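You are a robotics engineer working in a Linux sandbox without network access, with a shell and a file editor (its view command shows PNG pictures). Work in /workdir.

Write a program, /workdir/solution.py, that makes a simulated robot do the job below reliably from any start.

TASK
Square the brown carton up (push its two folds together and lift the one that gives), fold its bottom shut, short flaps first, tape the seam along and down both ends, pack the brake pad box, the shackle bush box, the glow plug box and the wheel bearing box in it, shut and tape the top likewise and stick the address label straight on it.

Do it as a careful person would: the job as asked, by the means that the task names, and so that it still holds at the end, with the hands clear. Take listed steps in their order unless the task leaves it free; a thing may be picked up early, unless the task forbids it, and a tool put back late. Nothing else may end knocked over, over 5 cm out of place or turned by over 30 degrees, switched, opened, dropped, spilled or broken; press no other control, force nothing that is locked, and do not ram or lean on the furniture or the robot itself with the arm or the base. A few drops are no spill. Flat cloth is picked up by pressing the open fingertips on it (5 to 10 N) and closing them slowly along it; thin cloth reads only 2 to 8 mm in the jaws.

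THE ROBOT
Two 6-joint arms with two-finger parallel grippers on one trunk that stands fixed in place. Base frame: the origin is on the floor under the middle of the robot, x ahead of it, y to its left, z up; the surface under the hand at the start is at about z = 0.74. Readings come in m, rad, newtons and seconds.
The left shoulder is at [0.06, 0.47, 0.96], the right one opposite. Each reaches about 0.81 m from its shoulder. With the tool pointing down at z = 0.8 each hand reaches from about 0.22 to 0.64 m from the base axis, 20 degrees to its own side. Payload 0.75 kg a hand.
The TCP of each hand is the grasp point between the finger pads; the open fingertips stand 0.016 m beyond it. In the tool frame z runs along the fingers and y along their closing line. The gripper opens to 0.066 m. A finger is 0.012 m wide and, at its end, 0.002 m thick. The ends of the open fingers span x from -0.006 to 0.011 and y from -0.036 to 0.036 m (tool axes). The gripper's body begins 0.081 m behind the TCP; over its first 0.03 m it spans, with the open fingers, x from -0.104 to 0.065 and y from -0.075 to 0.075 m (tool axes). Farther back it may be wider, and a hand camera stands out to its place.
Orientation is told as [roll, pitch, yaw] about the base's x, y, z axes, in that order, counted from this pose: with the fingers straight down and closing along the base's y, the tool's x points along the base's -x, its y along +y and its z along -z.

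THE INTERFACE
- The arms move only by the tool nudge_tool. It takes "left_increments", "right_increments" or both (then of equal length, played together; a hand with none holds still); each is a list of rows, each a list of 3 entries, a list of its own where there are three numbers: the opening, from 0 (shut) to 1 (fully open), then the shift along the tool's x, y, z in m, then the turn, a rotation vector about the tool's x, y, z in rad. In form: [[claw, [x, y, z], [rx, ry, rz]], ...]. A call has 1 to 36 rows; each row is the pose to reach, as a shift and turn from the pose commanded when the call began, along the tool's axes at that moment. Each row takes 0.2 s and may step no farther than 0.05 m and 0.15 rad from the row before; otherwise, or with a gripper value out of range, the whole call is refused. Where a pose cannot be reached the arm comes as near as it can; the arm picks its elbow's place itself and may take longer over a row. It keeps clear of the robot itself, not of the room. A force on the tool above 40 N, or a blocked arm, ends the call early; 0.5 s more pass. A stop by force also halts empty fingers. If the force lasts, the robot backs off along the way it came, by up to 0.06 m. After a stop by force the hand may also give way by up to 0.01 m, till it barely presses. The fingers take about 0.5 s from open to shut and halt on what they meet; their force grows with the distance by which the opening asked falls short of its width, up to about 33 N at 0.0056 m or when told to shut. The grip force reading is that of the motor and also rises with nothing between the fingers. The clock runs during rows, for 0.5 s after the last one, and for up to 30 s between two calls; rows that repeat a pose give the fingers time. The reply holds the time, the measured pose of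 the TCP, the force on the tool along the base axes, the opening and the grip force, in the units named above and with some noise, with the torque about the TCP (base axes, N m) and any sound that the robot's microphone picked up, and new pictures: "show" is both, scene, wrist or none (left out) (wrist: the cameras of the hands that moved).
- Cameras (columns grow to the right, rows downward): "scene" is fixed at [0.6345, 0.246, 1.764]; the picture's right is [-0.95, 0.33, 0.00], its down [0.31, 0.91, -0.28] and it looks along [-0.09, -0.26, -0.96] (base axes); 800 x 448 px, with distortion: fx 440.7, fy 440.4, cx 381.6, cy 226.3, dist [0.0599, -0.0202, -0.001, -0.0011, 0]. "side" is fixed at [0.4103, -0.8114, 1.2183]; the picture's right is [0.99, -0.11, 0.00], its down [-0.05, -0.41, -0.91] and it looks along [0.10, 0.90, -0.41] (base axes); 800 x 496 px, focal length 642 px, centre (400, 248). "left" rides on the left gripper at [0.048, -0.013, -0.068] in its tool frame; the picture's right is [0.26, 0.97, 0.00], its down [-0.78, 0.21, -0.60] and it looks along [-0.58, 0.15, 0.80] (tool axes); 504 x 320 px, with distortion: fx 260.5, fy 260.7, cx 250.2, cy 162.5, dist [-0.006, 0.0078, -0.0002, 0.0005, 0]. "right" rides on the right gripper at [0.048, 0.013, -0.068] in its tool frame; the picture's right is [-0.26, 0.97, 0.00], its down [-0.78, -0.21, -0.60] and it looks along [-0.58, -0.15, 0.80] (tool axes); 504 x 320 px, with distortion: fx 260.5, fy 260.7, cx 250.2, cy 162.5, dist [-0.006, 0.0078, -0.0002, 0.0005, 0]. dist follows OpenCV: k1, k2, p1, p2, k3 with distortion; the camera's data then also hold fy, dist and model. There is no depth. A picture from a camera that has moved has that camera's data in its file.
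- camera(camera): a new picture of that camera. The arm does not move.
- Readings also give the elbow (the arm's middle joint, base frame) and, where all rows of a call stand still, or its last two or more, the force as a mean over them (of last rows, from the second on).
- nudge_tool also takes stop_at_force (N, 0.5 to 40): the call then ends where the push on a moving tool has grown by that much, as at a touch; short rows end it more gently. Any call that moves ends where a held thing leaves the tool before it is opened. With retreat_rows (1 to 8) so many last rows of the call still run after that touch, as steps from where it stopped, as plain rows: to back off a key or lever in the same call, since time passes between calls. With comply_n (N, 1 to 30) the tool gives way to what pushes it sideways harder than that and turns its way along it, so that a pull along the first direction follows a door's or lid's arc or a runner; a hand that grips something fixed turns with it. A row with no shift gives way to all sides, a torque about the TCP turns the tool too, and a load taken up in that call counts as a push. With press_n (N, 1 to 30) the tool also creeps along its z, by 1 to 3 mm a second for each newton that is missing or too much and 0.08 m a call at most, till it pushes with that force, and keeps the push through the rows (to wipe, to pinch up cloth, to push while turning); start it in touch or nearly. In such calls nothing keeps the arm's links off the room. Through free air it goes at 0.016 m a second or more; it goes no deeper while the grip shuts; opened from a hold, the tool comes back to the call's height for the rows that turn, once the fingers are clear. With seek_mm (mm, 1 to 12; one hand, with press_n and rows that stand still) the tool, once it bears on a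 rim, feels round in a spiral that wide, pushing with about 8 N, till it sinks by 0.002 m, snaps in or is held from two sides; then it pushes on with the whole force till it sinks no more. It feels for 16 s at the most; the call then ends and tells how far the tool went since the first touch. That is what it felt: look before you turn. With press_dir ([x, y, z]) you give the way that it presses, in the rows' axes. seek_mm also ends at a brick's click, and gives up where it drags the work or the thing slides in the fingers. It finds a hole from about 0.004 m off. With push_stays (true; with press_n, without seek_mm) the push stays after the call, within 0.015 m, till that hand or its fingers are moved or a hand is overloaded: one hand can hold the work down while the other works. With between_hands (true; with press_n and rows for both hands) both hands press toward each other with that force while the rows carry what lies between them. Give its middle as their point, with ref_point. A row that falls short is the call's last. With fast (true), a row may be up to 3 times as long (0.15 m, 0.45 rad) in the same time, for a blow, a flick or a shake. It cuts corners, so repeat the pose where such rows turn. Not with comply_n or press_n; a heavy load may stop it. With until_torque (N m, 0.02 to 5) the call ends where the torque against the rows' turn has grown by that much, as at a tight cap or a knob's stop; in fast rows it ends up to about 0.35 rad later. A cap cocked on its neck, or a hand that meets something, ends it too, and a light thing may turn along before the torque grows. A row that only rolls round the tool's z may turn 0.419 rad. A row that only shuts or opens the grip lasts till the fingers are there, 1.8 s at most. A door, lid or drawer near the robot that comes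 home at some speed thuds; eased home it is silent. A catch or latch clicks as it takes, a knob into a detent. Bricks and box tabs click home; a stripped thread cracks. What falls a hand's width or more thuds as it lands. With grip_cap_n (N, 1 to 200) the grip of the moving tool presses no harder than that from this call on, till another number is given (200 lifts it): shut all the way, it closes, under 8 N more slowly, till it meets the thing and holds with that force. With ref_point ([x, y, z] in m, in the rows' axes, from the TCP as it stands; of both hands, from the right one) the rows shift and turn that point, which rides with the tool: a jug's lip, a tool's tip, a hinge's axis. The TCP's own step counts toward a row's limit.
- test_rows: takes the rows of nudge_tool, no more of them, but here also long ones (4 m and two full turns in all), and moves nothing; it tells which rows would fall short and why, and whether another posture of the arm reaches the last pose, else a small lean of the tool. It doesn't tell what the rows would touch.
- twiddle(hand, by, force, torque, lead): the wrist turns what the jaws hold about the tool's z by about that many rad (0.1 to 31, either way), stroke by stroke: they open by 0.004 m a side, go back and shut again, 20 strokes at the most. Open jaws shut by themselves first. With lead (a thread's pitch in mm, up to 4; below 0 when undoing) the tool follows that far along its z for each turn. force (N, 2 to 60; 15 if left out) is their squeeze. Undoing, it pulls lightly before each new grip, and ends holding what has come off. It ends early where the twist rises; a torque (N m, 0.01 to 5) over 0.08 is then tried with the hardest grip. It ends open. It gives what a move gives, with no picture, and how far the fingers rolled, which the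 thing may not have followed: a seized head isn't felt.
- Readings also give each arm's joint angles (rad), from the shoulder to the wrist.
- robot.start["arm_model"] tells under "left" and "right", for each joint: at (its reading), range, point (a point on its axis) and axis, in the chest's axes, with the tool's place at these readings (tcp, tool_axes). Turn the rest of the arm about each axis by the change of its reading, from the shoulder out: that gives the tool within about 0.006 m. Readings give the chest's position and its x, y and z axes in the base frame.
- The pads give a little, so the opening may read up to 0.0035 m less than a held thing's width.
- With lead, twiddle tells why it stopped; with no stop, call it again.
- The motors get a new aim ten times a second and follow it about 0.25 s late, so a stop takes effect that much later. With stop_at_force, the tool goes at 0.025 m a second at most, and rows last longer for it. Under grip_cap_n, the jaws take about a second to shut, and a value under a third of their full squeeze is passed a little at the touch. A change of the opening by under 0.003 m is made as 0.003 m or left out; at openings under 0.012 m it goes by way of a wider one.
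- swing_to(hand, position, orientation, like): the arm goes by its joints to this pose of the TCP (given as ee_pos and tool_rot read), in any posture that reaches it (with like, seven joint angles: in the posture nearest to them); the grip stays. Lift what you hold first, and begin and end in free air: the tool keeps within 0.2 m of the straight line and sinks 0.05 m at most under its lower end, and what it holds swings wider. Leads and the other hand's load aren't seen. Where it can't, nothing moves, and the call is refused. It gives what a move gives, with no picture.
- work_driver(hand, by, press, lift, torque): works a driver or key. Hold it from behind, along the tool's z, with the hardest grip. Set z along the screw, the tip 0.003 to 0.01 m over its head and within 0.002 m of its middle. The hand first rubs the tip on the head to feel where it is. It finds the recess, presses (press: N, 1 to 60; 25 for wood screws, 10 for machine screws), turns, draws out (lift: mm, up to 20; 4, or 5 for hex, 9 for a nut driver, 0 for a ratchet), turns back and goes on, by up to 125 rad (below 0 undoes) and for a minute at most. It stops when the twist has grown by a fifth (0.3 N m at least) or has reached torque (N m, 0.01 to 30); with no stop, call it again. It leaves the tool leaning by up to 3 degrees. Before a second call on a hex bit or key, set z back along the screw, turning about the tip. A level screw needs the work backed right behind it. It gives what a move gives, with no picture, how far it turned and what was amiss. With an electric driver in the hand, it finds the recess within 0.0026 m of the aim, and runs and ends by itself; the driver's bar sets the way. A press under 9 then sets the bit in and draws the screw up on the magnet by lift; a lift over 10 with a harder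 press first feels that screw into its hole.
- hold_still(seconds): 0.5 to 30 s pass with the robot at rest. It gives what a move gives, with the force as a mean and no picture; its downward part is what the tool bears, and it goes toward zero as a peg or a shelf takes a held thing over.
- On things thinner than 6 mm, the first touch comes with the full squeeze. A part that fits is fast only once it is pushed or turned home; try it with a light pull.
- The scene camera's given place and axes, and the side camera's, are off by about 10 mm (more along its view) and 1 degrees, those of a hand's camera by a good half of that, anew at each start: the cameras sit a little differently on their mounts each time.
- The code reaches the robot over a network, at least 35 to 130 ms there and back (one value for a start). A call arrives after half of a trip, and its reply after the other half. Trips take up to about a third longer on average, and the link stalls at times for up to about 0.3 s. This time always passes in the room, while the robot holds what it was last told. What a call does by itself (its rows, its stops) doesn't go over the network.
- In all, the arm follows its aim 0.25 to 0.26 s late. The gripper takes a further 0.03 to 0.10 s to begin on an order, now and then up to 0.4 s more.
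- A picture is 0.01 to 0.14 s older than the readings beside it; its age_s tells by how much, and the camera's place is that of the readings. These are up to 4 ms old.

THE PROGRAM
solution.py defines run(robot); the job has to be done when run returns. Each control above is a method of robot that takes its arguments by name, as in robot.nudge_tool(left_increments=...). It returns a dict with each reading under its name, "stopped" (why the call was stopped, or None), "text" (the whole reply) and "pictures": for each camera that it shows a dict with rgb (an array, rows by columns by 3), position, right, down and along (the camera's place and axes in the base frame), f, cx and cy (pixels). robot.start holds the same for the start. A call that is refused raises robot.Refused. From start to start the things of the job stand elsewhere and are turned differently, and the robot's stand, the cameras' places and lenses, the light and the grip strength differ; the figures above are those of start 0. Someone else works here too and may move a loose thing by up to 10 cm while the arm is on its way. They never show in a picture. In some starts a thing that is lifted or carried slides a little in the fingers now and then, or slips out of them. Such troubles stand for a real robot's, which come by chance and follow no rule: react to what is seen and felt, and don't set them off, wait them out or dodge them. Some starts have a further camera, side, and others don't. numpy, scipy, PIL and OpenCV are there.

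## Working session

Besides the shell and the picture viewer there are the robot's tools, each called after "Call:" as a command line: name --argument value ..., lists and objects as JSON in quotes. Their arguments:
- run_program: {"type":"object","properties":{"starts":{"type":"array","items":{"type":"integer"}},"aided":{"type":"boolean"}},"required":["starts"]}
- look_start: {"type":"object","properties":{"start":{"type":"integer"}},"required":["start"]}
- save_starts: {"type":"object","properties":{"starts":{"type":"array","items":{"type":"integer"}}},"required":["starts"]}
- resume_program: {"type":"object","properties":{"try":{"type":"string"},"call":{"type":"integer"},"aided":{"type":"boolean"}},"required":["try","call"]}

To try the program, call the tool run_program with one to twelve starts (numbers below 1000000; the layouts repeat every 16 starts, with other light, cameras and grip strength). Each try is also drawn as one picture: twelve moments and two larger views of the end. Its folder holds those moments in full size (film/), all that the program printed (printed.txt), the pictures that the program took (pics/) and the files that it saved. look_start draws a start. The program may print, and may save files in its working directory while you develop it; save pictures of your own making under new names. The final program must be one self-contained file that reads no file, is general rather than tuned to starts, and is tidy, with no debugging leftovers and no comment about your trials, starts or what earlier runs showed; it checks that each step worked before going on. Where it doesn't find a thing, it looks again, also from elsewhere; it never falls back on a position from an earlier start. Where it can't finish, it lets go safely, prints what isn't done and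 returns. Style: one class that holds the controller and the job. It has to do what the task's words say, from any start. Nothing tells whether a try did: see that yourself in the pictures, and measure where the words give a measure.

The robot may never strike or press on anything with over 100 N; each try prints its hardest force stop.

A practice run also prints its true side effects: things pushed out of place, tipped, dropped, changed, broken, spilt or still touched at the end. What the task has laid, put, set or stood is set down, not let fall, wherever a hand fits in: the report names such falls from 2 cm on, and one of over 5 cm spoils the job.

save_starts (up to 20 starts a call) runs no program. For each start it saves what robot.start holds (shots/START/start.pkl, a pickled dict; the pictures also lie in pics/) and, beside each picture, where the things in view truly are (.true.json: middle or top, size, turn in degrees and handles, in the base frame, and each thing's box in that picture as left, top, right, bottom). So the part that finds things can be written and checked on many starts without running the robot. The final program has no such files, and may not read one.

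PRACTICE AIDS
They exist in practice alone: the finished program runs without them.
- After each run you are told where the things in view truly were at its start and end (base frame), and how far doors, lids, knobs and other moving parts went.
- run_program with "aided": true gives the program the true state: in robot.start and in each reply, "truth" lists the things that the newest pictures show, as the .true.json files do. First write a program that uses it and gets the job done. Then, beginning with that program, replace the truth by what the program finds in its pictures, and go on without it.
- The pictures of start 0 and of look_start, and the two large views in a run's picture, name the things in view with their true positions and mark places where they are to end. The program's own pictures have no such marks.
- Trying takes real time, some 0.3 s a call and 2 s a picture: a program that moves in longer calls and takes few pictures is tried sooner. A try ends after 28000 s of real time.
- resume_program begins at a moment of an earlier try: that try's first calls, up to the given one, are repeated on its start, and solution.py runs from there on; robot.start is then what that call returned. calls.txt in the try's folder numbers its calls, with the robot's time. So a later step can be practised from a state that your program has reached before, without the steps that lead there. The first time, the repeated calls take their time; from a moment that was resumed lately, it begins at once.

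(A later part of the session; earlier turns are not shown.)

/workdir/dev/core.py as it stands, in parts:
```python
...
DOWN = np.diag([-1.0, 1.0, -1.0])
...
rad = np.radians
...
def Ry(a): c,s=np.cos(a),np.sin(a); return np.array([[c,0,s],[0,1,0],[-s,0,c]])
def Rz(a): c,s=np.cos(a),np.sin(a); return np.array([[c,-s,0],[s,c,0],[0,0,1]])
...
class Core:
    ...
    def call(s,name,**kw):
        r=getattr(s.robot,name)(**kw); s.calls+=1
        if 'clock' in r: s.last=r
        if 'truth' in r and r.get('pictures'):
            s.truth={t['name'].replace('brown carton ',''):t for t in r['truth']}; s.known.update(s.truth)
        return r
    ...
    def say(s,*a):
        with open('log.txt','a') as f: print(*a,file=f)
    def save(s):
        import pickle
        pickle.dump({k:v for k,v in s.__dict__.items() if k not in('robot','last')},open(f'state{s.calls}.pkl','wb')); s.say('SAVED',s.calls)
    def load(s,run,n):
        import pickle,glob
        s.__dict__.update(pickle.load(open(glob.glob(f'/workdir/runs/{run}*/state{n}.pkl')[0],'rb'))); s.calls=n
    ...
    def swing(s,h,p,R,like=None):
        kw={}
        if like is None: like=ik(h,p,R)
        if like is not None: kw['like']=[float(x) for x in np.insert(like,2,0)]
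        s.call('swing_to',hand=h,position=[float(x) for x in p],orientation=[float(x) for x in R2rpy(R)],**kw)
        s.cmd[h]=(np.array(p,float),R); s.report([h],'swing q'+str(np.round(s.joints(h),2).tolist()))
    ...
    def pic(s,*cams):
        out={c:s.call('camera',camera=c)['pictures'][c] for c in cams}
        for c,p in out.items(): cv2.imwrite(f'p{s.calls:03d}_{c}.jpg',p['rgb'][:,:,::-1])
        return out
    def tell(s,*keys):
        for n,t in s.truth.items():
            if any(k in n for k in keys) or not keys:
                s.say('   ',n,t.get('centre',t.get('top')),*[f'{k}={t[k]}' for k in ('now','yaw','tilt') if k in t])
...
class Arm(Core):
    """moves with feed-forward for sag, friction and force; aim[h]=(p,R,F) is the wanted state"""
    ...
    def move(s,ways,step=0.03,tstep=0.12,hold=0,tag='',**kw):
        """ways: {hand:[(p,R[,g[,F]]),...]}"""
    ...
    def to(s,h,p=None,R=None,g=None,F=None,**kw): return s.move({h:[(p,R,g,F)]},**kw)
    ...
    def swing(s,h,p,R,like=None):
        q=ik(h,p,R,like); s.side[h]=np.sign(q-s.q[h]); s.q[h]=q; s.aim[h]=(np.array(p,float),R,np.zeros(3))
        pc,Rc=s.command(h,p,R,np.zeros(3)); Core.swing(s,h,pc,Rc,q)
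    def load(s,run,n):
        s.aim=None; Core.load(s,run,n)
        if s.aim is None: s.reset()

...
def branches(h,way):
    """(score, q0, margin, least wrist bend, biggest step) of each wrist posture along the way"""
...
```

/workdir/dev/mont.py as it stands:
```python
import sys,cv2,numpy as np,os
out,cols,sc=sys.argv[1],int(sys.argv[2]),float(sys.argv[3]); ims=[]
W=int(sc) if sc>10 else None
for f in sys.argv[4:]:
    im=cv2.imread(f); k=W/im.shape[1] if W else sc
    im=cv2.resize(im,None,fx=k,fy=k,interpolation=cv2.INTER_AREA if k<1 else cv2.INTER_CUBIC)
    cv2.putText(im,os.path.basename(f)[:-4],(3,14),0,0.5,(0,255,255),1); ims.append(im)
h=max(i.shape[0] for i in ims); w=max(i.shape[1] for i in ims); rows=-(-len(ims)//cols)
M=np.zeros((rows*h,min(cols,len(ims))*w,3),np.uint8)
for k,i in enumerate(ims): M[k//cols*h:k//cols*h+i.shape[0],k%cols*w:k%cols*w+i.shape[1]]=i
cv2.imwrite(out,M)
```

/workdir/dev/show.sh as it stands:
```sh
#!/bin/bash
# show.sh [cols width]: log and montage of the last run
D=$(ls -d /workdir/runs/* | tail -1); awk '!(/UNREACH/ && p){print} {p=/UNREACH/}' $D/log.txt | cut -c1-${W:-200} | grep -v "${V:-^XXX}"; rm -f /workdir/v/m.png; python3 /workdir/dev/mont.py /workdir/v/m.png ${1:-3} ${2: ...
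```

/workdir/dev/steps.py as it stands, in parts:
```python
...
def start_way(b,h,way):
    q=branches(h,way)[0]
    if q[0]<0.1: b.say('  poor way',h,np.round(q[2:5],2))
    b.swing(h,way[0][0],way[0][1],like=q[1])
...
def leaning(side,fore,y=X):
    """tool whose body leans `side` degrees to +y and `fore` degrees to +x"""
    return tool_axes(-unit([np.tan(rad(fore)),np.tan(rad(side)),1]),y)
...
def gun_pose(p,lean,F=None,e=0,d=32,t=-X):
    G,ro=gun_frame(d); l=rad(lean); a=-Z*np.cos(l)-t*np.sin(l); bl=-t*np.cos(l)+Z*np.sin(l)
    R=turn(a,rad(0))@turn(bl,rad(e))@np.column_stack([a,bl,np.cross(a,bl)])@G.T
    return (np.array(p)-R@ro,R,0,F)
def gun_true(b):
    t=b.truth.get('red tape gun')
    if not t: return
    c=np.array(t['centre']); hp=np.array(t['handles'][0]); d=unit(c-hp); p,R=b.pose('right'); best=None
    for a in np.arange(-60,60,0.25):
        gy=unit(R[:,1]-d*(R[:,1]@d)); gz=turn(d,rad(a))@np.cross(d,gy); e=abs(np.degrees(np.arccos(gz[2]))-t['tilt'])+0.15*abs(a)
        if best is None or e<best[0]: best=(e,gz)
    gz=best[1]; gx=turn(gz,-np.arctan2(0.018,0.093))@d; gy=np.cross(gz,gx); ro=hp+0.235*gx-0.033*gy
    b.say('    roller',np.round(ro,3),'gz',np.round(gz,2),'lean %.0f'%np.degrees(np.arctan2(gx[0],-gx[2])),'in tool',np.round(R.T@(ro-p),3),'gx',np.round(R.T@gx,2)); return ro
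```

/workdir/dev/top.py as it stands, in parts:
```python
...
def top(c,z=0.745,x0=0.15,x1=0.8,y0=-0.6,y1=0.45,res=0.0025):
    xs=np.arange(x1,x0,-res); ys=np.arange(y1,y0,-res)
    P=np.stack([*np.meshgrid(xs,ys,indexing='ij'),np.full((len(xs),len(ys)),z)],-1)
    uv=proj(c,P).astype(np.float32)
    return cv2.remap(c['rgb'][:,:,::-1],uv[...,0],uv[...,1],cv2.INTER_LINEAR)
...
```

View /workdir/v/m.png

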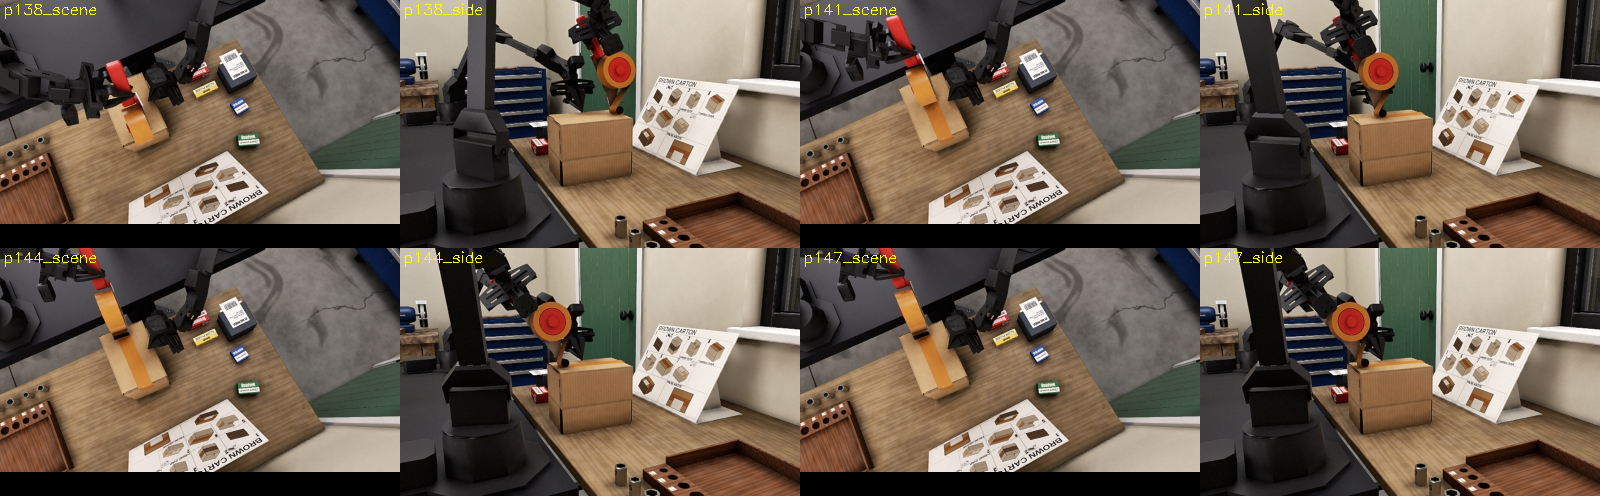

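```bash
cd /workdir; cat dev/lay.py | head -30; cat dev/top.py; python3 - <<'E'
import sys; sys.path.insert(0,'/workdir/dev')
from steps import *
np.set_printoptions(precision=2,suppress=True,linewidth=200)
def path(c,psi,d,rev,lend=52):
    A=Rz(rad(psi)); t=-A@X; W=[]
    for s,z,l in ((0.14,0.865,3),(0.125,0.935,12),(0.05,0.93,15),(-0.05,0.93,28),(-0.125,0.93,45),(-0.125,0.865,lend)):
        p,R,_,_=gun_pose(np.array([*c,z])+A@X*s,l,d=d,t=t)
        W.append((p,R@Rz(np.pi) if rev else R))
    return W
for rev in (0,1):
  for d in (25,40):
    for c in ((0.41,-0.11),(0.38,-0.15),(0.44,-0.17)):
        for psi in (-20,0,20):
            W=path(c,psi,d,rev); B=branches('right',W)
            print(rev,d,c,psi,*[(np.array(x[2:5]),x[1][3:],x[5][3:]) for x in B[:1]])
E
```

```text
import json,glob,numpy as np
def truth(s):
    T={}
    for f in glob.glob(f'/workdir/shots/{s}/pics/*.true.json'):
        d=json.load(open(f))
        for t in (d if isinstance(d,list) else d.get('things',d)): T[t['name']]=t
    return T
def flat(T):
    if 'brown carton' in T:
        t=T['brown carton']; a=np.radians(t['yaw']); u=-np.array([np.cos(a),np.sin(a),0]); return np.array(t['centre'])+0.11*u,u
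    l=np.array(T['brown carton left wall']['centre']); r=np.array(T['brown carton back wall']['centre']); u=(l-r)*[1,1,0]; u/=np.linalg.norm(u); return l+0.075*u,u
if __name__=='__main__':
    import cv2
    ims=[]
    for s in range(16):
        T=truth(s); LF,u=flat(T); v=np.cross(u,[0,0,1]); im=np.full((240,400,3),255,np.uint8)
        px=lambda p:(int((0.5-p[1])*330),int((0.85-p[0])*330))
        def rect(c,a,b,col): cv2.polylines(im,[np.array([px(c+i*a+j*b) for i,j in((1,1),(1,-1),(-1,-1),(-1,1))])],1,col,1,16)
        for y in np.arange(-0.6,0.5,0.1): cv2.line(im,px([0,y]),px([1,y]),(200,200,200) if abs(y)>.01 else (120,120,120))
        for x in np.arange(0.2,0.9,0.1): cv2.line(im,px([x,-1]),px([x,1]),(200,200,200) if abs(x-0.4)>.01 else (120,120,120))
        rect(LF-0.185*u,0.185*u,0.125*v,(0,80,160))
        for n,t in T.items():
            if 'size' in t and 'centre' in t and not n.startswith('brown'):
                a=np.radians(t['yaw']); e=np.array([np.cos(a),np.sin(a),0]); rect(np.array(t['centre']),e*t['size'][0]/2,np.cross(e,[0,0,1])*t['size'][1]/2,(0,0,255) if 'gun' in n else (0,140,0) if 'box' in n else (0,0,0))
        cv2.putText(im,str(s),(3,15),0,0.5,(0,0,0)); ims.append(im)
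    cv2.imwrite('/workdir/v/m.png',np.vstack([np.hstack(ims[i*4:i*4+4]) for i in range(4)]))
import pickle,numpy as np,cv2,json,sys
def proj(c,P):
    d=P-np.array(c['position']); x=d@np.array(c['right']); y=d@np.array(c['down']); z=d@np.array(c['along'])
    x=x/z;y=y/z; k=c.get('dist')
    if k is not None:
        r2=x*x+y*y; f=1+k[0]*r2+k[1]*r2**2+k[4]*r2**3
        x,y=x*f+2*k[2]*x*y+k[3]*(r2+2*x*x), y*f+k[2]*(r2+2*y*y)+2*k[3]*x*y
    return np.stack([c['f']*x+c['cx'],c.get('fy',c['f'])*y+c['cy']],-1)
def top(c,z=0.745,x0=0.15,x1=0.8,y0=-0.6,y1=0.45,res=0.0025):
    xs=np.arange(x1,x0,-res); ys=np.arange(y1,y0,-res)
    P=np.stack([*np.meshgrid(xs,ys,indexing='ij'),np.full((len(xs),len(ys)),z)],-1)
    uv=proj(c,P).astype(np.float32)
    return cv2.remap(c['rgb'][:,:,::-1],uv[...,0],uv[...,1],cv2.INTER_LINEAR)
if __name__=='__main__':
    ims=[]
    for s in range(16):
        d=pickle.load(open(f'/workdir/shots/{s}/start.pkl','rb'))
        im=top(d['pictures']['scene']); cv2.putText(im,str(s),(5,20),0,0.7,(0,255,255),2); ims.append(im)
    cv2.imwrite('/workdir/v/m.png',np.vstack([np.hstack(ims[i*4:i*4+4]) for i in range(4)]))
0 25 (0.41, -0.11) -20 (array([0.23, 0.13, 2.53]), array([1.19, 0.85, 1.59]), array([ 1.19, -0.77,  1.36]))
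0 25 (0.41, -0.11) 0 (array([0.5 , 0.06, 1.32]), array([1.11, 1.22, 1.67]), array([ 0.42, -0.52,  1.87]))
0 25 (0.41, -0.11) 20
0 25 (0.38, -0.15) -20 (array([0.16, 0.14, 5.71]), array([-1.89, -0.88, -1.67]), array([ 1.26, -0.86,  1.36]))
0 25 (0.38, -0.15) 0 (array([0.14, 0.05, 2.22]), array([1.16, 1.21, 1.52]), array([ 0.73, -0.55,  1.63]))
0 25 (0.38, -0.15) 20 (array([0.22, 0.92, 0.15]), array([1.13, 1.57, 1.67]), array([1.65, 0.92, 0.12]))
0 25 (0.44, -0.17) -20 (array([0.52, 0.07, 2.06]), array([1.18, 0.98, 1.56]), array([ 1.03, -0.72,  1.47]))
0 25 (0.44, -0.17) 0 (array([0.05, 0.21, 0.44]), array([1.11, 1.35, 1.67]), array([ 3.01,  0.44, -0.85]))
0 25 (0.44, -0.17) 20
0 40 (0.41, -0.11) -20 (array([-0.02,  0.53,  6.13]), array([0.74, 0.96, 2.  ]), array([-1.47,  0.91, -2.18]))
0 40 (0.41, -0.11) 0 (array([-0.03,  0.35,  6.01]), array([0.78, 1.38, 1.96]), array([-1.8 ,  0.58, -2.06]))
0 40 (0.41, -0.11) 20
0 40 (0.38, -0.15) -20 (array([-0.06,  0.53,  6.14]), array([-2.34, -0.95, -1.26]), array([ 1.7 , -1.  ,  1.01]))
0 40 (0.38, -0.15) 0 (array([0.01, 0.41, 6.04]), array([0.83, 1.27, 1.78]), array([-1.64,  0.71, -2.13]))
0 40 (0.38, -0.15) 20
0 40 (0.44, -0.17) -20 (array([-0.04,  0.47,  6.1 ]), array([0.78, 1.08, 1.91]), array([-1.56,  0.84, -2.12]))
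0 40 (0.44, -0.17) 0 (array([0.03, 0.31, 5.93]), array([-2.33, -1.52, -1.2 ]), array([ 1.27, -0.42,  1.06]))
0 40 (0.44, -0.17) 20
1 25 (0.41, -0.11) -20 (array([0.82, 0.13, 0.63]), array([ 1.19,  0.85, -1.56]), array([-1.96,  0.77,  1.36]))
1 25 (0.41, -0.11) 0 (array([0.23, 0.06, 1.32]), array([ 1.11,  1.22, -1.47]), array([ 0.42, -0.52, -1.27]))
1 25 (0.41, -0.11) 20
1 25 (0.38, -0.15) -20 (array([0.78, 0.14, 0.58]), array([ 1.25,  0.88, -1.67]), array([-1.88,  0.86,  1.36]))
1 25 (0.38, -0.15) 0 (array([0.38, 0.05, 1.56]), array([ 1.16,  1.21, -1.63]), array([-2.41,  0.55,  1.63]))
1 25 (0.38, -0.15) 20 (array([0.22, 0.92, 0.15]), array([-2.01, -1.57,  1.67]), array([-1.49, -0.92,  0.12]))
1 25 (0.44, -0.17) -20 (array([0.7 , 0.07, 1.1 ]), array([ 1.18,  0.98, -1.58]), array([-2.11,  0.72,  1.47]))
1 25 (0.44, -0.17) 0 (array([0.36, 0.21, 0.44]), array([-2.03, -1.35,  1.67]), array([-0.13, -0.44, -0.85]))
1 25 (0.44, -0.17) 20
1 40 (0.41, -0.11) -20 (array([0.78, 0.53, 0.16]), array([ 0.74,  0.96, -1.14]), array([-1.47,  0.91,  0.96]))
1 40 (0.41, -0.11) 0 (array([0.41, 0.35, 0.3 ]), array([ 0.78,  1.38, -1.18]), array([-1.8 ,  0.58,  1.08]))
1 40 (0.41, -0.11) 20
1 40 (0.38, -0.15) -20 (array([0.93, 0.53, 0.17]), array([ 0.8 ,  0.95, -1.26]), array([-1.44,  1.  ,  1.01]))
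1 40 (0.38, -0.15) 0 (array([0.53, 0.41, 0.29]), array([ 0.83,  1.27, -1.36]), array([-1.64,  0.71,  1.01]))
1 40 (0.38, -0.15) 20
1 40 (0.44, -0.17) -20 (array([0.74, 0.47, 0.2 ]), array([ 0.78,  1.08, -1.23]), array([-1.56,  0.84,  1.02]))
1 40 (0.44, -0.17) 0 (array([0.32, 0.31, 0.39]), array([ 0.81,  1.52, -1.2 ]), array([-1.88,  0.42,  1.06]))
1 40 (0.44, -0.17) 20
```

```bash
cd /workdir; python3 - <<'E'
import sys; sys.path.insert(0,'dev')
from top import *
ims=[]
for s in range(16):
    d=pickle.load(open(f'/workdir/shots/{s}/start.pkl','rb'))
    im=top(d['pictures']['scene'],z=0.76,x0=0.15,x1=0.85,y0=-0.75,y1=0.5,res=0.003).copy()
    for y in (-0.47,0): cv2.line(im,(int((0.5-y)/0.003),0),(int((0.5-y)/0.003),999),(255,255,0),1)
    cv2.line(im,(0,150),(999,150),(255,255,0),1)
    cv2.putText(im,str(s)+('s' if 'side' in d['pictures'] else ''),(5,20),0,0.7,(0,255,255),2); ims.append(im)
cv2.imwrite('/workdir/v/m.png',np.vstack([np.hstack(ims[i*4:i*4+4]) for i in range(4)]))
E
```

```text
(no output)
```

View /workdir/v/m.png

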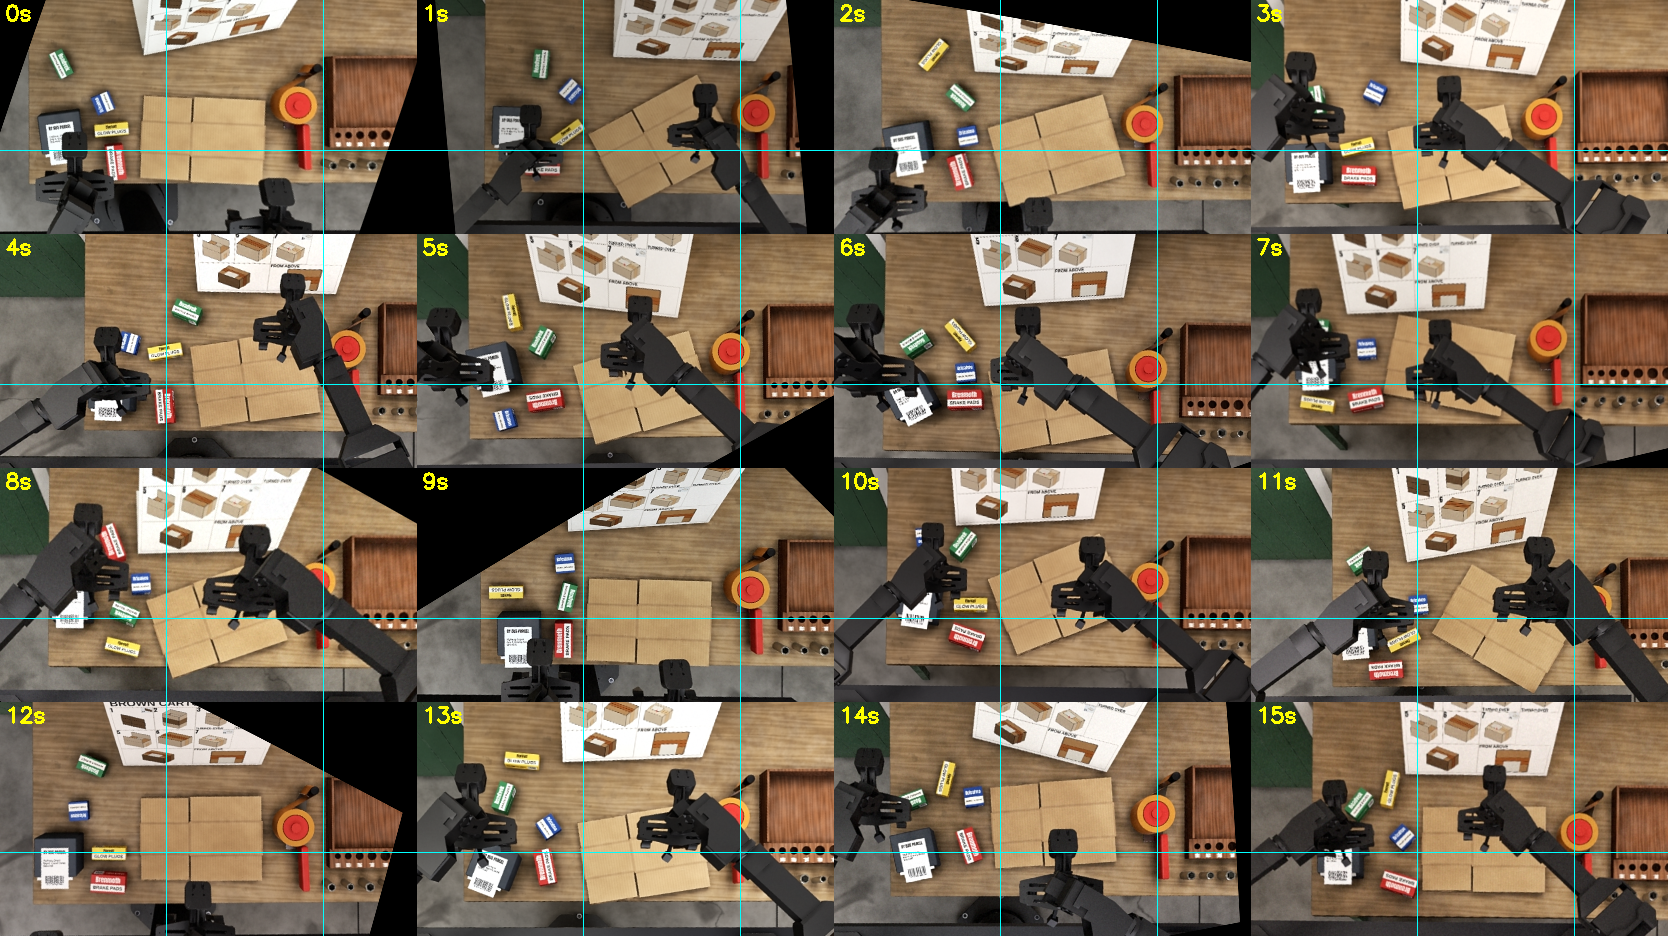

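```bash
cd /workdir; cat >> dev/steps.py <<'E'
def gun_frame(d=45):
    d=rad(d); gx=X*np.cos(d)+Z*np.sin(d); G=np.column_stack([gx,-Y,np.cross(gx,-Y)]); return G,G@[0.192,-0.033,0.0]
E
cat > solution.py <<'E'
import sys; sys.path.insert(0,'/workdir/dev')
from steps import *
def run(robot):
    b=Arm(robot); b.load('070',112)
    def look(*c): b.pic(*(c or ('side',))); gun_true(b); b.tell('tape ')
    R=Rz(np.pi)@DOWN
    b.swing('right',[0.407,-0.404,0.86],R); look('right')
    b.to('right',[0.408,-0.404,0.769],step=0.015,hold=1); b.to('right',g=0,hold=4); look('right')
    b.weight['right']=4; b.to('right',[0.415,-0.404,0.94],step=0.012,hold=1); look('side','right'); b.save()
    G,ro=gun_frame(45); b.arm={'right':(ro,G@[0.055,0.018,0.0])}
    W=[gun_pose([0.55,-0.30,0.86],3,d=45),gun_pose([0.555,-0.113,0.862],3,d=45)]
    b.move({'right':W},step=0.02,tstep=0.08,hold=1); look('side','scene','right'); b.save()
E
python3 dev/dry.py
```

```text
dry ok 16
```

Call:
resume_program --try "073_start12" --call 112 --aided true

```text
start 12: the program ran to its end; ended at 176 s after 12 calls; force stops 0; side effects: tape gun is still touched; carton back bottom is still touched; carton front bottom is still touched; picture: runs/074_start12/film.png
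truly, at the start (base frame, m): brown carton middle [0.455, -0.025, 0.742], turned -90.0 degrees; brake pad box middle [0.33, 0.177, 0.759], turned -94.0 degrees; brown carton inside top [0.41, -0.025, 0.818], turned -90.0 degrees; shackle bush box middle [0.678, 0.224, 0.76], turned 68.0 degrees; glow plug box middle [0.415, 0.177, 0.752], turned -91.0 degrees; wheel bearing box middle [0.542, 0.268, 0.751], turned 94.0 degrees; address label middle [0.39, 0.317, 0.815], turned -90.0 degrees; brown carton front bottom flap middle [0.366, -0.025, 0.742], turned to 0.0 degrees (shut 90.0, open 0.0); brown carton left bottom flap middle [0.37, 0.01, 0.748], turned to 0.0 degrees (shut 90.0, open 0.0); brown carton back bottom flap middle [0.366, -0.175, 0.751], turned to 0.0 degrees (shut 90.0, open 0.0); brown carton left wall middle [0.455, 0.01, 0.748], turned to 2.0 degrees (shut 90.0, open 0.0); brown carton back wall middle [0.455, -0.175, 0.751], turned to 178.0 degrees (shut 90.0, open 0.0); brown carton right bottom flap middle [0.37, -0.21, 0.744], turned to -0.0 degrees (shut 90.0, open 0.0); brown carton right wall middle [0.455, -0.21, 0.744], turned to 2.0 degrees (shut 90.0, open 0.0); brown carton left top flap middle [0.54, 0.01, 0.748], turned to 0.0 degrees (shut 90.0, open 0.0); brown carton front top flap middle [0.544, -0.025, 0.742], turned to 0.0 degrees (shut 90.0, open 0.0)
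truly, at the end (base frame, m): brown carton middle [0.402, -0.185, 0.866], turned -2.0 degrees; brake pad box middle [0.33, 0.177, 0.759], turned -94.0 degrees; brown carton inside top [0.405, -0.108, 0.911], turned -2.0 degrees; shackle bush box middle [0.678, 0.224, 0.76], turned 68.0 degrees; glow plug box middle [0.415, 0.177, 0.752], turned -91.0 degrees; wheel bearing box middle [0.542, 0.268, 0.751], turned 94.0 degrees; address label middle [0.39, 0.317, 0.815], turned -90.0 degrees; brown carton front bottom flap middle [0.403, -0.147, 0.919], turned to 87.3 degrees (shut 90.0, open 0.0); brown carton back bottom flap middle [0.412, -0.07, 0.917], turned to 90.4 degrees (shut 90.0, open 0.0); brown carton left bottom flap middle [0.334, -0.108, 0.908], turned to 97.6 degrees (shut 90.0, open 0.0); red tape gun middle [0.597, -0.132, 1.007], turned -89.0 degrees; brown carton right bottom flap middle [0.482, -0.109, 0.911], turned to 93.2 degrees (shut 90.0, open 0.0); brown carton back wall middle [0.414, -0.032, 0.866], turned to 92.6 degrees (shut 90.0, open 0.0); brown carton left wall middle [0.296, -0.105, 0.866], turned to 87.4 degrees (shut 90.0, open 0.0); brown carton right wall middle [0.52, -0.112, 0.866], turned to 87.4 degrees (shut 90.0, open 0.0); brown carton front top flap middle [0.402, -0.186, 0.778], turned to -0.7 degrees (shut 90.0, open 0.0)
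truly, parts that move: brown carton front bottom flap turns from 90 (shut) to 0 (open) degrees: 0 at the start, 0 to 87.3 on the way, 87.3 at the end; brown carton left bottom flap turns from 90 (shut) to 0 (open) degrees: 0 at the start, 0 to 97.6 on the way, 97.6 at the end; brown carton back bottom flap turns from 90 (shut) to 0 (open) degrees: 0 at the start, 0 to 90.4 on the way, 90.4 at the end; brown carton left wall turns from 90 (shut) to 0 (open) degrees: 2 at the start, 2 to 87.4 on the way, 87.4 at the end; brown carton back wall turns from 90 (shut) to 0 (open) degrees: 178 at the start, 92.6 to 178 on the way, 92.6 at the end; brown carton right bottom flap turns from 90 (shut) to 0 (open) degrees: -0 at the start, -0 to 93.2 on the way, 93.2 at the end; brown carton right wall turns from 90 (shut) to 0 (open) degrees: 2 at the start, 2 to 87.4 on the way, 87.4 at the end; brown carton left top flap turns from 90 (shut) to 0 (open) degrees: 0 at the start, 0 to 0 on the way, -0 at the end
```

```bash
cd /workdir; bash dev/show.sh 4 400
```

```text
113 t160 swing q[0.19,0.2,2.03,-0.0,0.92,-2.95] r:[0.408,-0.404,0.86] e[1,0,0] F[-3,-2,0] o0.050
    roller [ 0.58  -0.324  0.702] gz [ 0.16 -0.85 -0.5 ] lean 80 in tool [ 0.173 -0.081  0.157] gx [ 0.95 -0.28  0.16]
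    red tape gun [0.46, -0.386, 0.769] yaw=0.0 tilt=0
115 t162  r:[0.406,-0.405,0.769] e[-2,-1,0] F[1,0,2] o0.050
116 t164  r:[0.405,-0.404,0.768] e[-3,0,-1] F[-1,-1,3] o0.022
    roller [ 0.584 -0.335  0.702] gz [ 0.12 -0.86 -0.5 ] lean 80 in tool [ 0.18  -0.067  0.065] gx [ 0.96 -0.22  0.16]
    red tape gun [0.461, -0.391, 0.769] yaw=-2.0 tilt=1
118 t168  r:[0.414,-0.403,0.939] e[-1,1,-1] F[0,0,-7] o0.022
    roller [ 0.609 -0.329  0.914] gz [-0.35  0.85 -0.39] lean 72 in tool [ 0.196 -0.073  0.022] gx [ 0.93 -0.23  0.29]
    red tape gun [0.47, -0.387, 0.913] yaw=-2.0 tilt=28
SAVED 120
121 t176  r:[0.576,-0.111,1.055] e[-2,2,-1] F[-12,-5,-8] o0.022
    roller [ 0.659 -0.222  0.903] gz [0.85 0.52 0.06] lean 17 in tool [ 0.189 -0.075  0.03 ] gx [ 0.89 -0.23  0.38]
    red tape gun [0.597, -0.132, 1.007] yaw=-89.0 tilt=78
SAVED 124
```

View /workdir/v/m.png

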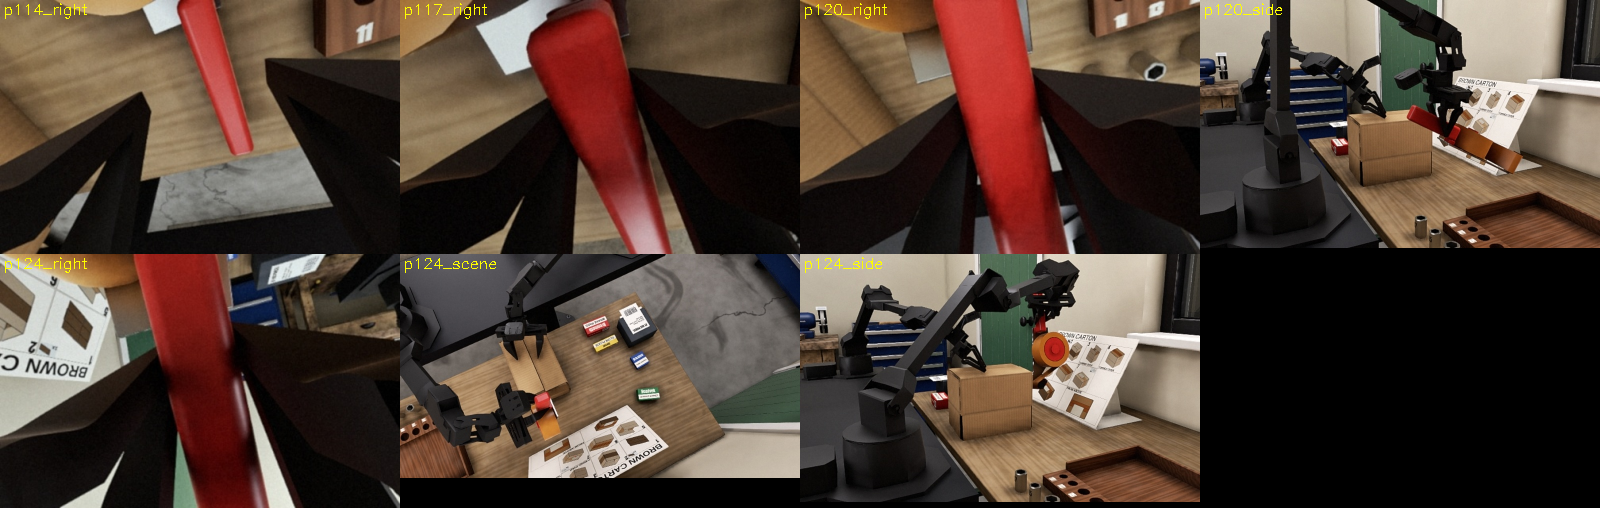

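```bash
cd /workdir; sed -i 's/gy=unit(R\[:,1\]-d\*(R\[:,1\]@d))/gy=-unit(R[:,1]-d*(R[:,1]@d))/' dev/steps.py
cat > solution.py <<'E'
import sys; sys.path.insert(0,'/workdir/dev')
from steps import *
def run(robot):
    b=Arm(robot); b.load('070',112)
    def look(*c): b.pic(*(c or ('side',))); gun_true(b); b.tell('tape ')
    R=Ry(rad(-34))@Rz(np.pi)@DOWN; p=np.array([0.408,-0.405,0.769])
    W=[(p+0.08*Z,R),(p,R),(p+0.12*Z,R)]; b.say([(np.round(x[1],2),np.round(x[2:5],2)) for x in branches('right',W)])
    start_way(b,'right',W); look('right')
    b.to('right',p,step=0.015,hold=1); b.to('right',g=0,hold=4); look('right','side')
    G,ro=gun_frame(40); b.arm={'right':(ro,G@[0.055,0.018,0.0])}
    b.weight['right']=4; b.to('right',p+0.10*Z,step=0.012,hold=1); look('side','right'); b.call('hold_still',seconds=4); look(); b.save()
    W=[gun_pose([0.55,-0.30,0.86],3,d=40),gun_pose([0.555,-0.113,0.862],3,d=40)]
    b.move({'right':W},step=0.02,tstep=0.08,hold=1); look('side','scene','right'); b.save()
E
python3 dev/dry.py 1
```

```text
[(array([ 0.27,  0.03,  2.48, -1.26,  0.16, -1.66]), array([0.4 , 0.15, 0.56])), (array([ 0.27,  0.03,  2.48,  1.88, -0.16,  1.48]), array([0.16, 0.15, 0.56]))]
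113 t2 swing q[0.27,0.01,2.49,-1.27,0.15,-1.67] r:[0.409,-0.403,0.855] e[1,2,6] F[0,0,0] o0.050 
    roller [ 0.602 -0.437  0.769] gz [ 0. -0.  1.] lean 90 in tool [0.109 0.038 0.18 ] gx [0.82 0.02 0.57]
114 t3  r:[0.413,-0.402,0.772] e[5,3,3] F[0,0,0] o0.050 
115 t5  r:[0.413,-0.402,0.772] e[5,3,3] F[0,0,0] o0.000 
    roller [ 0.602 -0.437  0.769] gz [ 0. -0.  1.] lean 90 in tool [0.153 0.035 0.111] gx [0.82 0.   0.57]
116 t7  r:[0.418,-0.4,0.885] e[10,5,16] F[0,0,0] o0.000 
    roller [ 0.602 -0.437  0.769] gz [-0.  0.  1.] lean 90 in tool [0.078 0.04  0.202] gx [0.8  0.01 0.6 ]
    roller [ 0.602 -0.437  0.769] gz [-0.  0.  1.] lean 90 in tool [0.078 0.04  0.202] gx [0.8  0.01 0.6 ]
119 t20  r:[0.575,-0.109,1.077] e[-2,4,22] F[0,0,0] o0.000 
    roller [ 0.586 -0.355  0.692] gz [ 0.19 -0.98 -0.09] lean 79 in tool [0.454 0.023 0.046] gx [ 0.09 -0.94  0.33]
dry ok 20
```

```bash
cd /workdir; cat >> solution.py <<'E'
    P=lambda x,z,l,F=0*Z:gun_pose([x,-0.106-(x-0.41)*0.035,z],l,F,d=40)
    def do(*w,step=0.008,**k): b.move({'right':list(w)},step=step,tstep=0.06,hold=1,**k)
    do(P(0.55,0.862,3),P(0.534,0.862,3,-5*X)); look('side')
    do(P(0.534,0.89,4,-4*X+3*Z),P(0.534,0.918,8,-3*X+4*Z)); look('side')
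    do(P(0.534,0.934,12,-1*X+4*Z),P(0.527,0.94,12,-3*X+2*Z),P(0.515,0.938,12,-2*Z-4*X),P(0.50,0.932,12,-5*Z-4*X),P(0.48,0.932,12,-6*Z-4*X)); look('scene','left','side'); b.save()
E
python3 dev/dry.py
```

```text
dry ok 27
```

Call:
resume_program --try "073_start12" --call 112 --aided true

```text
start 12: the program ran to its end; ended at 188 s after 24 calls; force stops 0; side effects: tape gun is still touched; carton back bottom is still touched; carton front bottom is still touched; picture: runs/075_start12/film.png
truly, at the start (base frame, m): brown carton middle [0.455, -0.025, 0.742], turned -90.0 degrees; brake pad box middle [0.33, 0.177, 0.759], turned -94.0 degrees; brown carton inside top [0.41, -0.025, 0.818], turned -90.0 degrees; shackle bush box middle [0.678, 0.224, 0.76], turned 68.0 degrees; glow plug box middle [0.415, 0.177, 0.752], turned -91.0 degrees; wheel bearing box middle [0.542, 0.268, 0.751], turned 94.0 degrees; address label middle [0.39, 0.317, 0.815], turned -90.0 degrees; brown carton front bottom flap middle [0.366, -0.025, 0.742], turned to 0.0 degrees (shut 90.0, open 0.0); brown carton left bottom flap middle [0.37, 0.01, 0.748], turned to 0.0 degrees (shut 90.0, open 0.0); brown carton back bottom flap middle [0.366, -0.175, 0.751], turned to 0.0 degrees (shut 90.0, open 0.0); brown carton left wall middle [0.455, 0.01, 0.748], turned to 2.0 degrees (shut 90.0, open 0.0); brown carton back wall middle [0.455, -0.175, 0.751], turned to 178.0 degrees (shut 90.0, open 0.0); brown carton right bottom flap middle [0.37, -0.21, 0.744], turned to -0.0 degrees (shut 90.0, open 0.0); brown carton right wall middle [0.455, -0.21, 0.744], turned to 2.0 degrees (shut 90.0, open 0.0); brown carton left top flap middle [0.54,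 0.01, 0.748], turned to 0.0 degrees (shut 90.0, open 0.0); brown carton front top flap middle [0.544, -0.025, 0.742], turned to 0.0 degrees (shut 90.0, open 0.0)
truly, at the end (base frame, m): brown carton middle [0.402, -0.185, 0.866], turned -2.0 degrees; brake pad box middle [0.33, 0.177, 0.759], turned -94.0 degrees; brown carton inside top [0.405, -0.108, 0.911], turned -2.0 degrees; shackle bush box middle [0.678, 0.224, 0.76], turned 68.0 degrees; glow plug box middle [0.415, 0.177, 0.752], turned -91.0 degrees; wheel bearing box middle [0.542, 0.268, 0.751], turned 94.0 degrees; address label middle [0.39, 0.317, 0.815], turned -90.0 degrees; brown carton front bottom flap middle [0.403, -0.147, 0.919], turned to 87.3 degrees (shut 90.0, open 0.0); brown carton back bottom flap middle [0.412, -0.07, 0.917], turned to 90.4 degrees (shut 90.0, open 0.0); brown carton left bottom flap middle [0.334, -0.107, 0.908], turned to 97.6 degrees (shut 90.0, open 0.0); red tape gun middle [0.495, -0.096, 1.076], turned 62.0 degrees; brown carton right bottom flap middle [0.482, -0.109, 0.911], turned to 93.2 degrees (shut 90.0, open 0.0); brown carton back wall middle [0.414, -0.032, 0.866], turned to 92.6 degrees (shut 90.0, open 0.0); brown carton left wall middle [0.296, -0.105, 0.866], turned to 87.4 degrees (shut 90.0, open 0.0); brown carton right wall middle [0.52, -0.112, 0.866], turned to 87.4 degrees (shut 90.0, open 0.0); brown carton front top flap middle [0.402, -0.186, 0.778], turned to -0.7 degrees (shut 90.0, open 0.0)
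truly, parts that move: brown carton front bottom flap turns from 90 (shut) to 0 (open) degrees: 0 at the start, 0 to 87.3 on the way, 87.3 at the end; brown carton left bottom flap turns from 90 (shut) to 0 (open) degrees: 0 at the start, 0 to 97.6 on the way, 97.6 at the end; brown carton back bottom flap turns from 90 (shut) to 0 (open) degrees: 0 at the start, 0 to 90.4 on the way, 90.4 at the end; brown carton left wall turns from 90 (shut) to 0 (open) degrees: 2 at the start, 2 to 87.4 on the way, 87.4 at the end; brown carton back wall turns from 90 (shut) to 0 (open) degrees: 178 at the start, 92.6 to 178 on the way, 92.6 at the end; brown carton right bottom flap turns from 90 (shut) to 0 (open) degrees: -0 at the start, -0 to 93.2 on the way, 93.2 at the end; brown carton right wall turns from 90 (shut) to 0 (open) degrees: 2 at the start, 2 to 87.4 on the way, 87.4 at the end; brown carton left top flap turns from 90 (shut) to 0 (open) degrees: 0 at the start, 0 to 0 on the way, 0 at the end
```

```bash
cd /workdir; V='red tape' bash dev/show.sh 5 320
```

```text
[(array([ 0.27,  0.03,  2.48, -1.26,  0.16, -1.66]), array([0.4 , 0.15, 0.56])), (array([ 0.27,  0.03,  2.48,  1.88, -0.16,  1.48]), array([0.16, 0.15, 0.56]))]
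113 t159 swing q[0.26,0.03,2.48,-1.25,0.15,-1.68] r:[0.407,-0.406,0.848] e[-1,-1,-1] F[4,1,-3] o0.050
    roller [ 0.602 -0.437  0.769] gz [ 0. -0.  1.] lean 90 in tool [0.118 0.032 0.175] gx [0.83 0.01 0.56]
115 t161  r:[0.406,-0.405,0.767] e[-2,0,-2] F[-3,-1,4] o0.050
116 t163  r:[0.407,-0.404,0.768] e[-1,1,-2] F[-3,-1,3] o0.023
    roller [ 0.603 -0.454  0.769] gz [-0.  0.  1.] lean 90 in tool [0.163 0.052 0.108] gx [0.83 0.03 0.56]
119 t166  r:[0.408,-0.403,0.866] e[0,2,-3] F[1,-1,-7] o0.022
    roller [ 0.598 -0.456  0.805] gz [ 0.32 -0.05  0.95] lean 71 in tool [0.124 0.053 0.156] gx [0.61 0.07 0.79]
    roller [ 0.599 -0.456  0.806] gz [ 0.32 -0.07  0.95] lean 71 in tool [0.124 0.053 0.157] gx [0.61 0.06 0.79]
SAVED 123
125 t180  r:[0.575,-0.112,1.055] e[-3,1,0] F[-11,-5,-7] o0.021
    roller [ 0.548 -0.066  0.868] gz [-0.04 -0.96 -0.28] lean 1 in tool [0.112 0.036 0.155] gx [0.56 0.04 0.83]
SAVED 128
129 t182  r:[0.558,-0.11,1.051] e[1,0,-4] F[18,5,-2] o0.022
    roller [ 0.536 -0.064  0.863] gz [-0.07 -0.96 -0.28] lean 2 in tool [0.115 0.027 0.155] gx [ 0.56 -0.    0.83]
131 t184  r:[0.533,-0.104,1.119] e[-7,7,7] F[13,5,-1] o0.022
    roller [ 0.528 -0.056  0.93 ] gz [-0.02 -0.96 -0.29] lean 7 in tool [0.116 0.028 0.155] gx [ 0.57 -0.    0.82]
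133 t188  r:[0.464,-0.101,1.126] e[-8,8,-1] F[7,3,4] o0.022
    roller [ 0.465 -0.055  0.934] gz [-0.02 -0.96 -0.27] lean 9 in tool [0.117 0.032 0.155] gx [0.57 0.02 0.82]
SAVED 136
```

View /workdir/v/m.png

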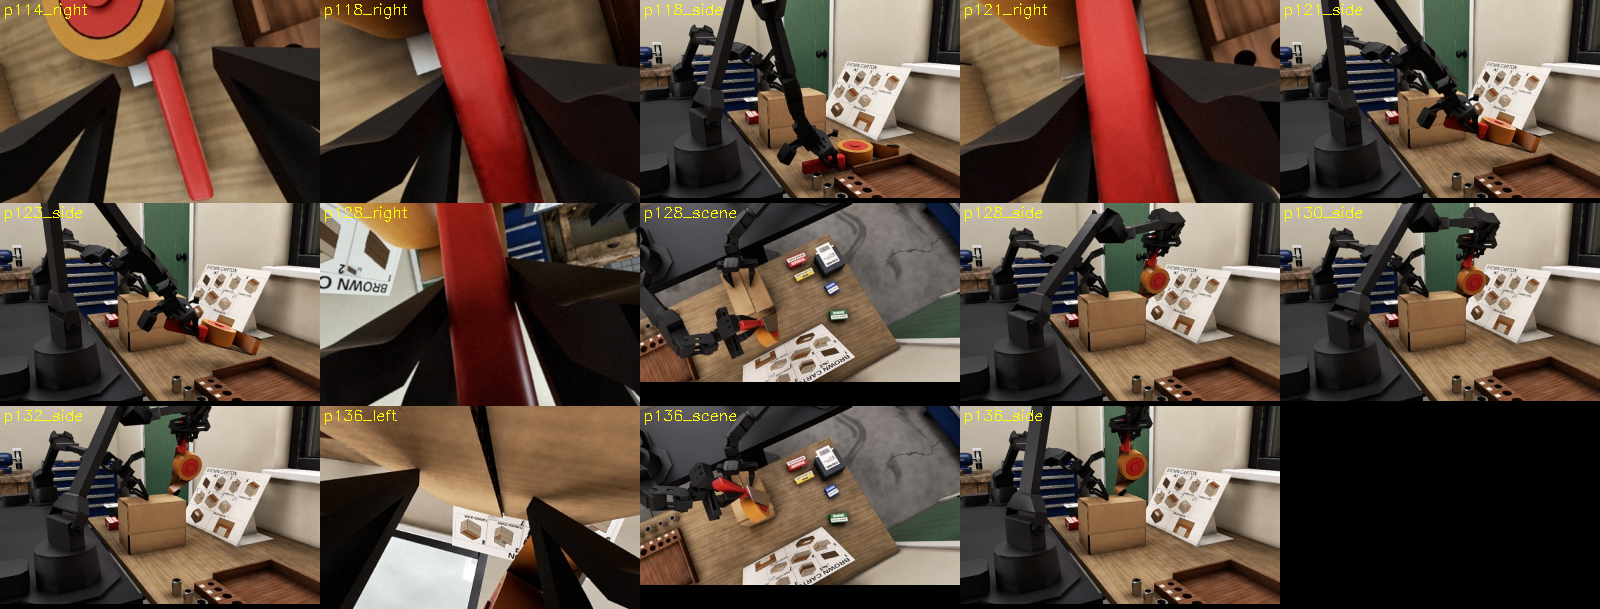

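```bash
cd /workdir; cat > solution.py <<'E'
import sys; sys.path.insert(0,'/workdir/dev')
from steps import *
def run(robot):
    b=Arm(robot); b.load('075',123)
    def look(*c): b.pic(*(c or ('side',))); gun_true(b); b.tell('tape ')
    G,ro=gun_frame(55); b.arm={'right':(ro,G@[0.055,0.018,0.0])}
    P=lambda x,z,l,F=0*Z:gun_pose([x,-0.108-(x-0.41)*0.035,z],l,F,d=55)
    def do(*w,step=0.008,**k): b.move({'right':list(w)},step=step,tstep=0.06,hold=1,**k)
    b.move({'right':[gun_pose([0.55,-0.30,0.86],8,d=55),P(0.548,0.868,8)]},step=0.02,tstep=0.08,hold=1); look()
    do(P(0.534,0.868,7,-5*X)); look('side')
    do(P(0.534,0.89,8,-4*X+3*Z),P(0.534,0.918,12,-3*X+4*Z)); look('side')
    do(P(0.534,0.934,15,-1*X+4*Z),P(0.527,0.94,16,-3*X+2*Z),P(0.515,0.938,16,-2*Z-4*X),P(0.50,0.932,16,-5*Z-4*X),P(0.48,0.932,16,-6*Z-4*X)); look('scene','left','side'); b.save()
    do(P(0.482,0.932,16,-8*Z))
    b.to('left',b.aim['left'][0]+[-0.02,0.01,0.03],g=0); b.to('left',b.aim['left'][0]+[0,0.09,0.0],g=0)
    R=leaning(52,0,X); t=np.array([0.41,-0.047,0.918])-R@[0.0095,0,0.016]
    W=[(t+0.03*Z+0.02*Y,R,0),(t+0.005*Z,R,0),(t,R,0,-12*Z)]; start_way(b,'left',W); b.move({'left':W[1:]},step=0.01)
    F=-6*Z-4*X
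    do(P(0.44,0.932,16,F),P(0.38,0.932,20,F)); look('side')
    do(P(0.30,0.932,42,F)); look('scene','side'); b.save()
    do(P(0.285,0.926,48,-5*Z-2*X),P(0.282,0.912,52,4*X-4*Z),P(0.282,0.865,52,4*X-4*Z)); look('scene','side'); b.save()
E
python3 dev/dry.py
```

```text
dry ok 33
```

Call:
resume_program --try "075_start12" --call 123 --aided true

```text
start 12: the program ran to its end; ended at 208 s after 23 calls; force stops 0; side effects: tape gun is still touched; carton back bottom is still touched; picture: runs/076_start12/film.png
truly, at the start (base frame, m): brown carton middle [0.455, -0.025, 0.742], turned -90.0 degrees; brake pad box middle [0.33, 0.177, 0.759], turned -94.0 degrees; brown carton inside top [0.41, -0.025, 0.818], turned -90.0 degrees; shackle bush box middle [0.678, 0.224, 0.76], turned 68.0 degrees; glow plug box middle [0.415, 0.177, 0.752], turned -91.0 degrees; wheel bearing box middle [0.542, 0.268, 0.751], turned 94.0 degrees; address label middle [0.39, 0.317, 0.815], turned -90.0 degrees; brown carton front bottom flap middle [0.366, -0.025, 0.742], turned to 0.0 degrees (shut 90.0, open 0.0); brown carton left bottom flap middle [0.37, 0.01, 0.748], turned to 0.0 degrees (shut 90.0, open 0.0); brown carton back bottom flap middle [0.366, -0.175, 0.751], turned to 0.0 degrees (shut 90.0, open 0.0); brown carton left wall middle [0.455, 0.01, 0.748], turned to 2.0 degrees (shut 90.0, open 0.0); brown carton back wall middle [0.455, -0.175, 0.751], turned to 178.0 degrees (shut 90.0, open 0.0); brown carton right bottom flap middle [0.37, -0.21, 0.744], turned to -0.0 degrees (shut 90.0, open 0.0); brown carton right wall middle [0.455, -0.21, 0.744], turned to 2.0 degrees (shut 90.0, open 0.0); brown carton left top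 flap middle [0.54, 0.01, 0.748], turned to 0.0 degrees (shut 90.0, open 0.0); brown carton front top flap middle [0.544, -0.025, 0.742], turned to 0.0 degrees (shut 90.0, open 0.0)
truly, at the end (base frame, m): brown carton middle [0.401, -0.19, 0.866], turned -2.0 degrees; brake pad box middle [0.33, 0.177, 0.759], turned -94.0 degrees; brown carton inside top [0.404, -0.113, 0.911], turned -2.0 degrees; shackle bush box middle [0.678, 0.224, 0.76], turned 68.0 degrees; glow plug box middle [0.415, 0.177, 0.752], turned -91.0 degrees; wheel bearing box middle [0.542, 0.268, 0.751], turned 94.0 degrees; address label middle [0.39, 0.317, 0.815], turned -90.0 degrees; brown carton back bottom flap middle [0.412, -0.074, 0.917], turned to 90.4 degrees (shut 90.0, open 0.0); brown carton back wall middle [0.413, -0.036, 0.866], turned to 92.6 degrees (shut 90.0, open 0.0); red tape gun middle [0.228, -0.123, 1.019], turned -13.0 degrees; brown carton right bottom flap middle [0.481, -0.114, 0.911], turned to 93.1 degrees (shut 90.0, open 0.0); brown carton left bottom flap middle [0.333, -0.112, 0.908], turned to 97.6 degrees (shut 90.0, open 0.0); brown carton front bottom flap middle [0.402, -0.151, 0.917], turned to 90.5 degrees (shut 90.0, open 0.0); brown carton right wall middle [0.519, -0.116, 0.866], turned to 87.4 degrees (shut 90.0, open 0.0); brown carton left wall middle [0.295, -0.109, 0.866], turned to 87.4 degrees (shut 90.0, open 0.0); brown carton back top flap middle [0.413, -0.036, 0.778], turned to -0.7 degrees (shut 90.0, open 0.0)
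truly, parts that move: brown carton front bottom flap turns from 90 (shut) to 0 (open) degrees: 0 at the start, 0 to 90.5 on the way, 90.5 at the end; brown carton left bottom flap turns from 90 (shut) to 0 (open) degrees: 0 at the start, 0 to 97.6 on the way, 97.6 at the end; brown carton back bottom flap turns from 90 (shut) to 0 (open) degrees: 0 at the start, 0 to 90.4 on the way, 90.4 at the end; brown carton left wall turns from 90 (shut) to 0 (open) degrees: 2 at the start, 2 to 87.4 on the way, 87.4 at the end; brown carton back wall turns from 90 (shut) to 0 (open) degrees: 178 at the start, 92.6 to 178 on the way, 92.6 at the end; brown carton right bottom flap turns from 90 (shut) to 0 (open) degrees: -0 at the start, -0 to 93.2 on the way, 93.1 at the end; brown carton right wall turns from 90 (shut) to 0 (open) degrees: 2 at the start, 2 to 87.4 on the way, 87.4 at the end; brown carton left top flap turns from 90 (shut) to 0 (open) degrees: 0 at the start, 0 to 0 on the way, -0 at the end
```

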